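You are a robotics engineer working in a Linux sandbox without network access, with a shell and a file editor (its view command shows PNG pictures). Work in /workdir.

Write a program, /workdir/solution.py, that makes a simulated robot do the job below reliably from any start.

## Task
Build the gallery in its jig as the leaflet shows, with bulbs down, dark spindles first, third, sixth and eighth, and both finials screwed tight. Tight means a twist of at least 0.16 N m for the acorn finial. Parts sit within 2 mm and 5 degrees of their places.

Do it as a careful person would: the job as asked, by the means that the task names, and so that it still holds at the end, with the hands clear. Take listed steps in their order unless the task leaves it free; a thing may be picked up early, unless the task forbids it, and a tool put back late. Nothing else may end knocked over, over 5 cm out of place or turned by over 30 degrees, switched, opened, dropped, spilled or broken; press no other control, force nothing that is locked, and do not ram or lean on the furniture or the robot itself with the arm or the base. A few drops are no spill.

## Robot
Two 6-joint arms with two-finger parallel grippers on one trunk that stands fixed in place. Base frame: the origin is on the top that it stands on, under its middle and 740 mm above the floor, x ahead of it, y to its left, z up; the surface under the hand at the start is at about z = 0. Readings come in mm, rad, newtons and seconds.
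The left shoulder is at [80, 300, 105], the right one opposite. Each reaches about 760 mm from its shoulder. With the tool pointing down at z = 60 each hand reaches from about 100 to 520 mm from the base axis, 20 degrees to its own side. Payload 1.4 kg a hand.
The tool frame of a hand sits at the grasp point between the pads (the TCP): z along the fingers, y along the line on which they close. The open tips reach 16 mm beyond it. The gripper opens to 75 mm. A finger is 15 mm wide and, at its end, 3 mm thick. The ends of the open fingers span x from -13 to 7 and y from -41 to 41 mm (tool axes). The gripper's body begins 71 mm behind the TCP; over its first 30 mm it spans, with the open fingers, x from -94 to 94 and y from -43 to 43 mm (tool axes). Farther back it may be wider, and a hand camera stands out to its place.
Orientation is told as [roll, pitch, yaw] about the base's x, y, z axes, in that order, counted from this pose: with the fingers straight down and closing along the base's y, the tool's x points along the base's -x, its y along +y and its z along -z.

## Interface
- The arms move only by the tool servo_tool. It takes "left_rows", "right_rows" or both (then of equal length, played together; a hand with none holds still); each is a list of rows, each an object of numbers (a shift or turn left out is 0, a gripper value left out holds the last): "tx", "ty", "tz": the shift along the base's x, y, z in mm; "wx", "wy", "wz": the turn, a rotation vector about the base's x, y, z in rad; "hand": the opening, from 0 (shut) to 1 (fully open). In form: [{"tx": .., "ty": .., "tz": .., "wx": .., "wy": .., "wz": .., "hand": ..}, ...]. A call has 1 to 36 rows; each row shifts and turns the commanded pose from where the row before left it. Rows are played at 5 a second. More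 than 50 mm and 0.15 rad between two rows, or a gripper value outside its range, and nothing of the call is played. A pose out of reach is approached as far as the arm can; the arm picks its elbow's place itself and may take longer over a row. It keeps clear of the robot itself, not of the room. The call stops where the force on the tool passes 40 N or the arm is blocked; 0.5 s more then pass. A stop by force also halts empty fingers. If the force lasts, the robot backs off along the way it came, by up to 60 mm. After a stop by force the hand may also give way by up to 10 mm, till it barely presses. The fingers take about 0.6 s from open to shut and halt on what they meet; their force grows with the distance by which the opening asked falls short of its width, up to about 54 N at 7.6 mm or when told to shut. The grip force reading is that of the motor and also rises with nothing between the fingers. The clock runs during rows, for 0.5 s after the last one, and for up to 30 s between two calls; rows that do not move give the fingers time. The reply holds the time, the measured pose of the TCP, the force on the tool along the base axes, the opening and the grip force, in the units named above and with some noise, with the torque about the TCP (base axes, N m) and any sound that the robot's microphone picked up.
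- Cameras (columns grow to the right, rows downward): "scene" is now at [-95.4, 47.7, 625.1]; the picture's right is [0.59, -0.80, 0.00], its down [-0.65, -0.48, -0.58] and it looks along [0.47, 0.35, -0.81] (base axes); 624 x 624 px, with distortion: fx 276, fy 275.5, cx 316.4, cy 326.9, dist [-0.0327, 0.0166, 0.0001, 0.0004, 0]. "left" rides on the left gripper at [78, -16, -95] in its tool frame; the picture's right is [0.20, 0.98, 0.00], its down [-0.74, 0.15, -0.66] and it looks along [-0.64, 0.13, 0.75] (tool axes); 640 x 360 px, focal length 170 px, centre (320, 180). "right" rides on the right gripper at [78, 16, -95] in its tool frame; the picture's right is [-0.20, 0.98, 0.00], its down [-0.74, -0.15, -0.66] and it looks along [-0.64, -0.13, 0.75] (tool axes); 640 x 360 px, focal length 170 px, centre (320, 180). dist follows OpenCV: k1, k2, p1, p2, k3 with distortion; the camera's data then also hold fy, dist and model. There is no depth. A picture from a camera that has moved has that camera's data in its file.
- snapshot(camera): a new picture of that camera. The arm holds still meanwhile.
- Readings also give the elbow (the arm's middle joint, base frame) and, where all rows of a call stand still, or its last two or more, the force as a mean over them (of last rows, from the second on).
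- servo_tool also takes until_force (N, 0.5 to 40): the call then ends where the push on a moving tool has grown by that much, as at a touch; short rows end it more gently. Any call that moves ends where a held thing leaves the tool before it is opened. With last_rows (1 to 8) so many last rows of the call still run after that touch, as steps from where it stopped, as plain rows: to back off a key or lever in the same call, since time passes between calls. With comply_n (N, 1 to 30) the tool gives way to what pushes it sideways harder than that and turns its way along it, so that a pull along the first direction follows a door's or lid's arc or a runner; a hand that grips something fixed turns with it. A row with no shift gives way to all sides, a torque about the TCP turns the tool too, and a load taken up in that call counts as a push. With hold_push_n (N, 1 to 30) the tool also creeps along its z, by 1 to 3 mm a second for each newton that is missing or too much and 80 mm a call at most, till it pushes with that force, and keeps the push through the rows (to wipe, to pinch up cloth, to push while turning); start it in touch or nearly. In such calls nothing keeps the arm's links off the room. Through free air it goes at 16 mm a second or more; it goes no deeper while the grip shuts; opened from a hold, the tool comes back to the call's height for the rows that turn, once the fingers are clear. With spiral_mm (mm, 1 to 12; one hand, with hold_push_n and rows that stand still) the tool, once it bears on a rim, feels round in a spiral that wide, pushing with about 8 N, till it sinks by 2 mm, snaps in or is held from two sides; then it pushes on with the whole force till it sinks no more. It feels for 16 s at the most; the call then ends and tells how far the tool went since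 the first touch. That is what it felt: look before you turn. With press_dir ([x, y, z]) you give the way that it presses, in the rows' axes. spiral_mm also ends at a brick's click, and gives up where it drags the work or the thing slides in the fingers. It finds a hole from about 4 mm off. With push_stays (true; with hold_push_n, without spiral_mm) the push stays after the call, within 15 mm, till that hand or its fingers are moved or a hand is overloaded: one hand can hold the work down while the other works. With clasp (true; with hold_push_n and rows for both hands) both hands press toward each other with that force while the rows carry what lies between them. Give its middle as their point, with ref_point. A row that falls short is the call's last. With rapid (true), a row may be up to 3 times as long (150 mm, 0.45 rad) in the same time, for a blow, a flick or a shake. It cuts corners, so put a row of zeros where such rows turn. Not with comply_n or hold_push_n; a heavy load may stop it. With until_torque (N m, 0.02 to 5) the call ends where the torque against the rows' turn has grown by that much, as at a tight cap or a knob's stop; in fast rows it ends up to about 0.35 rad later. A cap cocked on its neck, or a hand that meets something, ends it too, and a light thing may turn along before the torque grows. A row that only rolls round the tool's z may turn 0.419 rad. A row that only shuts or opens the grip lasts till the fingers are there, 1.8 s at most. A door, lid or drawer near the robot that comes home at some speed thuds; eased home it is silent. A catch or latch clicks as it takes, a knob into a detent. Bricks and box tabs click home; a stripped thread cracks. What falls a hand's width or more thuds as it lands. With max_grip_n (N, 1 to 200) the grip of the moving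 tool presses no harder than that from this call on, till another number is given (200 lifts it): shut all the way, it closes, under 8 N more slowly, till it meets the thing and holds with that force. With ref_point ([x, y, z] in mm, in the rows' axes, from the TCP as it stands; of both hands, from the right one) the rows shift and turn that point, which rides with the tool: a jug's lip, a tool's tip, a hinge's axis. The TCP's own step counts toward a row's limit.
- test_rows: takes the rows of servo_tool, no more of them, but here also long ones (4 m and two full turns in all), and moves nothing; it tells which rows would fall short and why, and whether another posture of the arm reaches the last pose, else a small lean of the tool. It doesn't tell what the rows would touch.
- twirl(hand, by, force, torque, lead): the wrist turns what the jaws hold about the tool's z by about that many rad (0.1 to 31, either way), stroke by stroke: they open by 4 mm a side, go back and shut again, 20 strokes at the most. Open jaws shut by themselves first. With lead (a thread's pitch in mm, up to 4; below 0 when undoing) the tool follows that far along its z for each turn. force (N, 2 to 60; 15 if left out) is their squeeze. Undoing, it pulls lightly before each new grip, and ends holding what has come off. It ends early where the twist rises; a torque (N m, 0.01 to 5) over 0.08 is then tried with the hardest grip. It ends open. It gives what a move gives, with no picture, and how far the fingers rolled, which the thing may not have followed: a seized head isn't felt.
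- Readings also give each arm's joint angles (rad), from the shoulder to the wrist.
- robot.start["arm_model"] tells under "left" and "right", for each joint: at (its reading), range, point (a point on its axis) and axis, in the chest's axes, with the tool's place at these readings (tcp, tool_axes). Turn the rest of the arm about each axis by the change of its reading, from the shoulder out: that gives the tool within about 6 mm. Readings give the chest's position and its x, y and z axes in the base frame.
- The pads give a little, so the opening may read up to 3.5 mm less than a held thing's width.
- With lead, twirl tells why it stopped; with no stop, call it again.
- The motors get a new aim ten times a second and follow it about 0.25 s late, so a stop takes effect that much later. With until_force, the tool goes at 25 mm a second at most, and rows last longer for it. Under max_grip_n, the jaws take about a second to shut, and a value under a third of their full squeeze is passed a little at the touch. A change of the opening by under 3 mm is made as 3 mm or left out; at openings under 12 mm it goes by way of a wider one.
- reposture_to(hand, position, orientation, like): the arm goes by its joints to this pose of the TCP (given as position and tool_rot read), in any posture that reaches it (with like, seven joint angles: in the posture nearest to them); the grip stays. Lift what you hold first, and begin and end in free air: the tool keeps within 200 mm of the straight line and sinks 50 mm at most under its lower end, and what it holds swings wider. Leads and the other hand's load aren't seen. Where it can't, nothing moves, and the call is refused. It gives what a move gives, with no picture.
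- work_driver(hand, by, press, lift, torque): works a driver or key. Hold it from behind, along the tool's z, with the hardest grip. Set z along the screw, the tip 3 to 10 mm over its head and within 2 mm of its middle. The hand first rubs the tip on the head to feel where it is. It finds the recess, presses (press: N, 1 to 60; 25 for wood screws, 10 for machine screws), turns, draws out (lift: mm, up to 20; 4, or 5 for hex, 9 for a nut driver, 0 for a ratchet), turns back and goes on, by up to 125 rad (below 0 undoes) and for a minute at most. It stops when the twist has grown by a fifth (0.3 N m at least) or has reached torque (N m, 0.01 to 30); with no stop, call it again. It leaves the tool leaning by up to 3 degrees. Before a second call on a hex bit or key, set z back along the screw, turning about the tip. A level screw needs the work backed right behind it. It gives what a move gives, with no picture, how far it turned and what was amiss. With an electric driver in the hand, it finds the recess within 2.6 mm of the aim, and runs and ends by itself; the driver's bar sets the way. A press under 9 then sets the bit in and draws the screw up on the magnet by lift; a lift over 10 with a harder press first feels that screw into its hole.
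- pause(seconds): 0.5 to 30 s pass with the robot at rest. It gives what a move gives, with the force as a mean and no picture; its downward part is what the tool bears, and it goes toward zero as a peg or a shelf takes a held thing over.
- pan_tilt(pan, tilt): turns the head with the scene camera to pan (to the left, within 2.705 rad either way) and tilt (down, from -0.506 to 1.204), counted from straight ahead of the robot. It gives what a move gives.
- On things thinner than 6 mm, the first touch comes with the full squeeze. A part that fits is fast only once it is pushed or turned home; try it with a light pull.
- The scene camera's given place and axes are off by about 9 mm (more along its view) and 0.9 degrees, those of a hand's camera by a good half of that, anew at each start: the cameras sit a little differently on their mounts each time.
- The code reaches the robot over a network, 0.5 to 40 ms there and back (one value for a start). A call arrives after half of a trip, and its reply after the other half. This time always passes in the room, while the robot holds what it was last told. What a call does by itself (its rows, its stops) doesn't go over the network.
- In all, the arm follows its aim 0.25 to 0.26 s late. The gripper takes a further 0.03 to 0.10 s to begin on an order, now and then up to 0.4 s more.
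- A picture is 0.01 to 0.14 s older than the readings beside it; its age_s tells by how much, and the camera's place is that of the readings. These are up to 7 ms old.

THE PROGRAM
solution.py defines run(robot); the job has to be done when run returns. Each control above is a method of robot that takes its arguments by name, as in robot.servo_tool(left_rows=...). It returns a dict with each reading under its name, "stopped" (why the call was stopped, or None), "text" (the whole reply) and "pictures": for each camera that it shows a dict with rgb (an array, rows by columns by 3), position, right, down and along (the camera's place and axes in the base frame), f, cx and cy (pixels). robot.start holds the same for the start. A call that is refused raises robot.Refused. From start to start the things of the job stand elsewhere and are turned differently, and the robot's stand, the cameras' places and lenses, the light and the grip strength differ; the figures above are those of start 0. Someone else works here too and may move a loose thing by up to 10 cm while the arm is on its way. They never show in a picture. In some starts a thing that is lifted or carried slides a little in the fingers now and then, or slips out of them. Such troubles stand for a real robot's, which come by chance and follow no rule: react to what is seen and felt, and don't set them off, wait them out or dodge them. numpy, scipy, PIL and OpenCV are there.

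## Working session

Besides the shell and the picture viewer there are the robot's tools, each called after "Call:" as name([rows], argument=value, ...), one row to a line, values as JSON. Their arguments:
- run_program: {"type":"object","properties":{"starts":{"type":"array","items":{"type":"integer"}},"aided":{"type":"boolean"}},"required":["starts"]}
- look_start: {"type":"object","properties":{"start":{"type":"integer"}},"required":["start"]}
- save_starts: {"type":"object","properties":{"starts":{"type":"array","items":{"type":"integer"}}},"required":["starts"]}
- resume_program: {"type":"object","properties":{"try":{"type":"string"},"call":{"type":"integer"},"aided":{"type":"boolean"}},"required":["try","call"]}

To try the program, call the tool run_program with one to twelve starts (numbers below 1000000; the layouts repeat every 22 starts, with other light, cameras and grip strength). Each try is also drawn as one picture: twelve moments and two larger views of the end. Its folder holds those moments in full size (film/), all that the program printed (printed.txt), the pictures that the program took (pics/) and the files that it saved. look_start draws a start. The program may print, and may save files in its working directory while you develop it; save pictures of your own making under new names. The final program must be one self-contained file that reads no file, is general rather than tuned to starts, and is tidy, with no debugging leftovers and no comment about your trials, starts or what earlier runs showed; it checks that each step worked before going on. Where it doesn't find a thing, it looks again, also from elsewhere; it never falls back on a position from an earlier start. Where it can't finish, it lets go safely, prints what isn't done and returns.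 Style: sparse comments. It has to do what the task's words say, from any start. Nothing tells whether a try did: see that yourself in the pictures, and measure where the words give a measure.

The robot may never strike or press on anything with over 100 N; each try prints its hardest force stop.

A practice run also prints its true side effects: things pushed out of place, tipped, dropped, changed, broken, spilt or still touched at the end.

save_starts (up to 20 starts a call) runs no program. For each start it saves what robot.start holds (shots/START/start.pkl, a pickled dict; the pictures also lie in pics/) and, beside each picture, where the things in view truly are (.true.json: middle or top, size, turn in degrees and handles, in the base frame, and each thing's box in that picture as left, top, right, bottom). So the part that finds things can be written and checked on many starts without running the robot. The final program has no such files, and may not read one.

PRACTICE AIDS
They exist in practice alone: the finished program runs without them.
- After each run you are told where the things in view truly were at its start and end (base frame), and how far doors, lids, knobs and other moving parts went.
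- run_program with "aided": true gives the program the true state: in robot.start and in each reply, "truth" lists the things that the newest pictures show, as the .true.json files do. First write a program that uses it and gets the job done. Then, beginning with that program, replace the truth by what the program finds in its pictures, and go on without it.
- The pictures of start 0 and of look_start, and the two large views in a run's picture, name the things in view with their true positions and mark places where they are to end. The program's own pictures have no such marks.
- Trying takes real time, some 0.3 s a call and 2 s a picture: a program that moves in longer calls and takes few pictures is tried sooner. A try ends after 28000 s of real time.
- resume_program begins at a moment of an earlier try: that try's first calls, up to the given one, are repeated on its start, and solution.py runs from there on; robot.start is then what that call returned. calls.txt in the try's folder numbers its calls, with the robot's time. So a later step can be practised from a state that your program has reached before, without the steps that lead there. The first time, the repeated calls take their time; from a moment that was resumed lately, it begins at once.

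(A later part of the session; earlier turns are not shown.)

View /tmp/m.png

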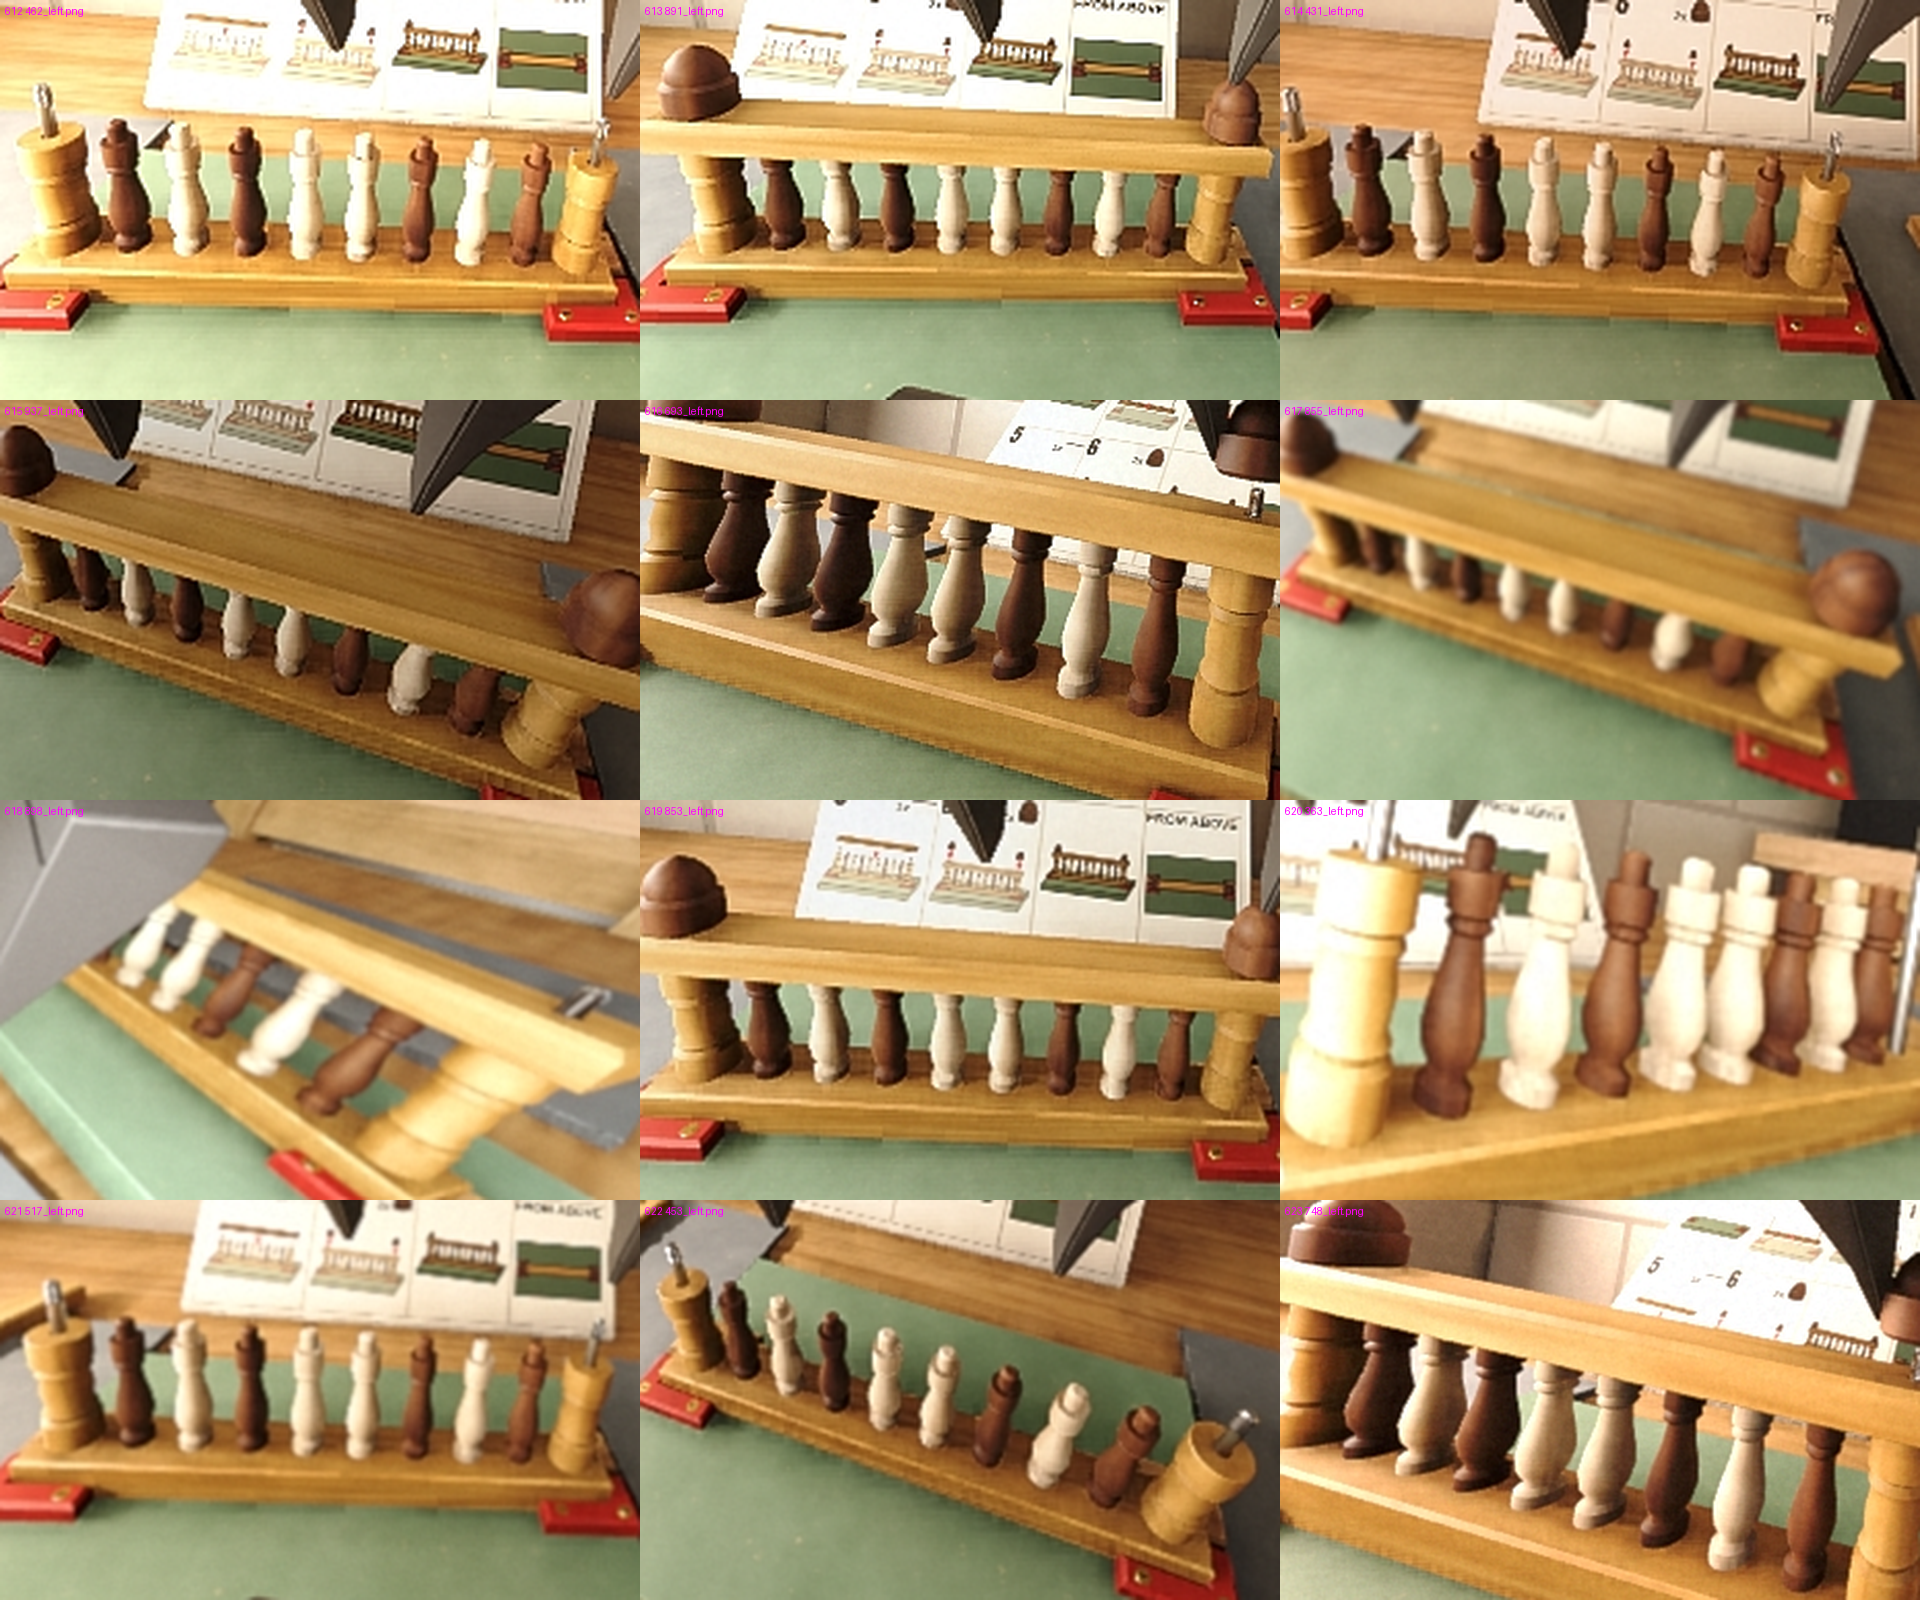

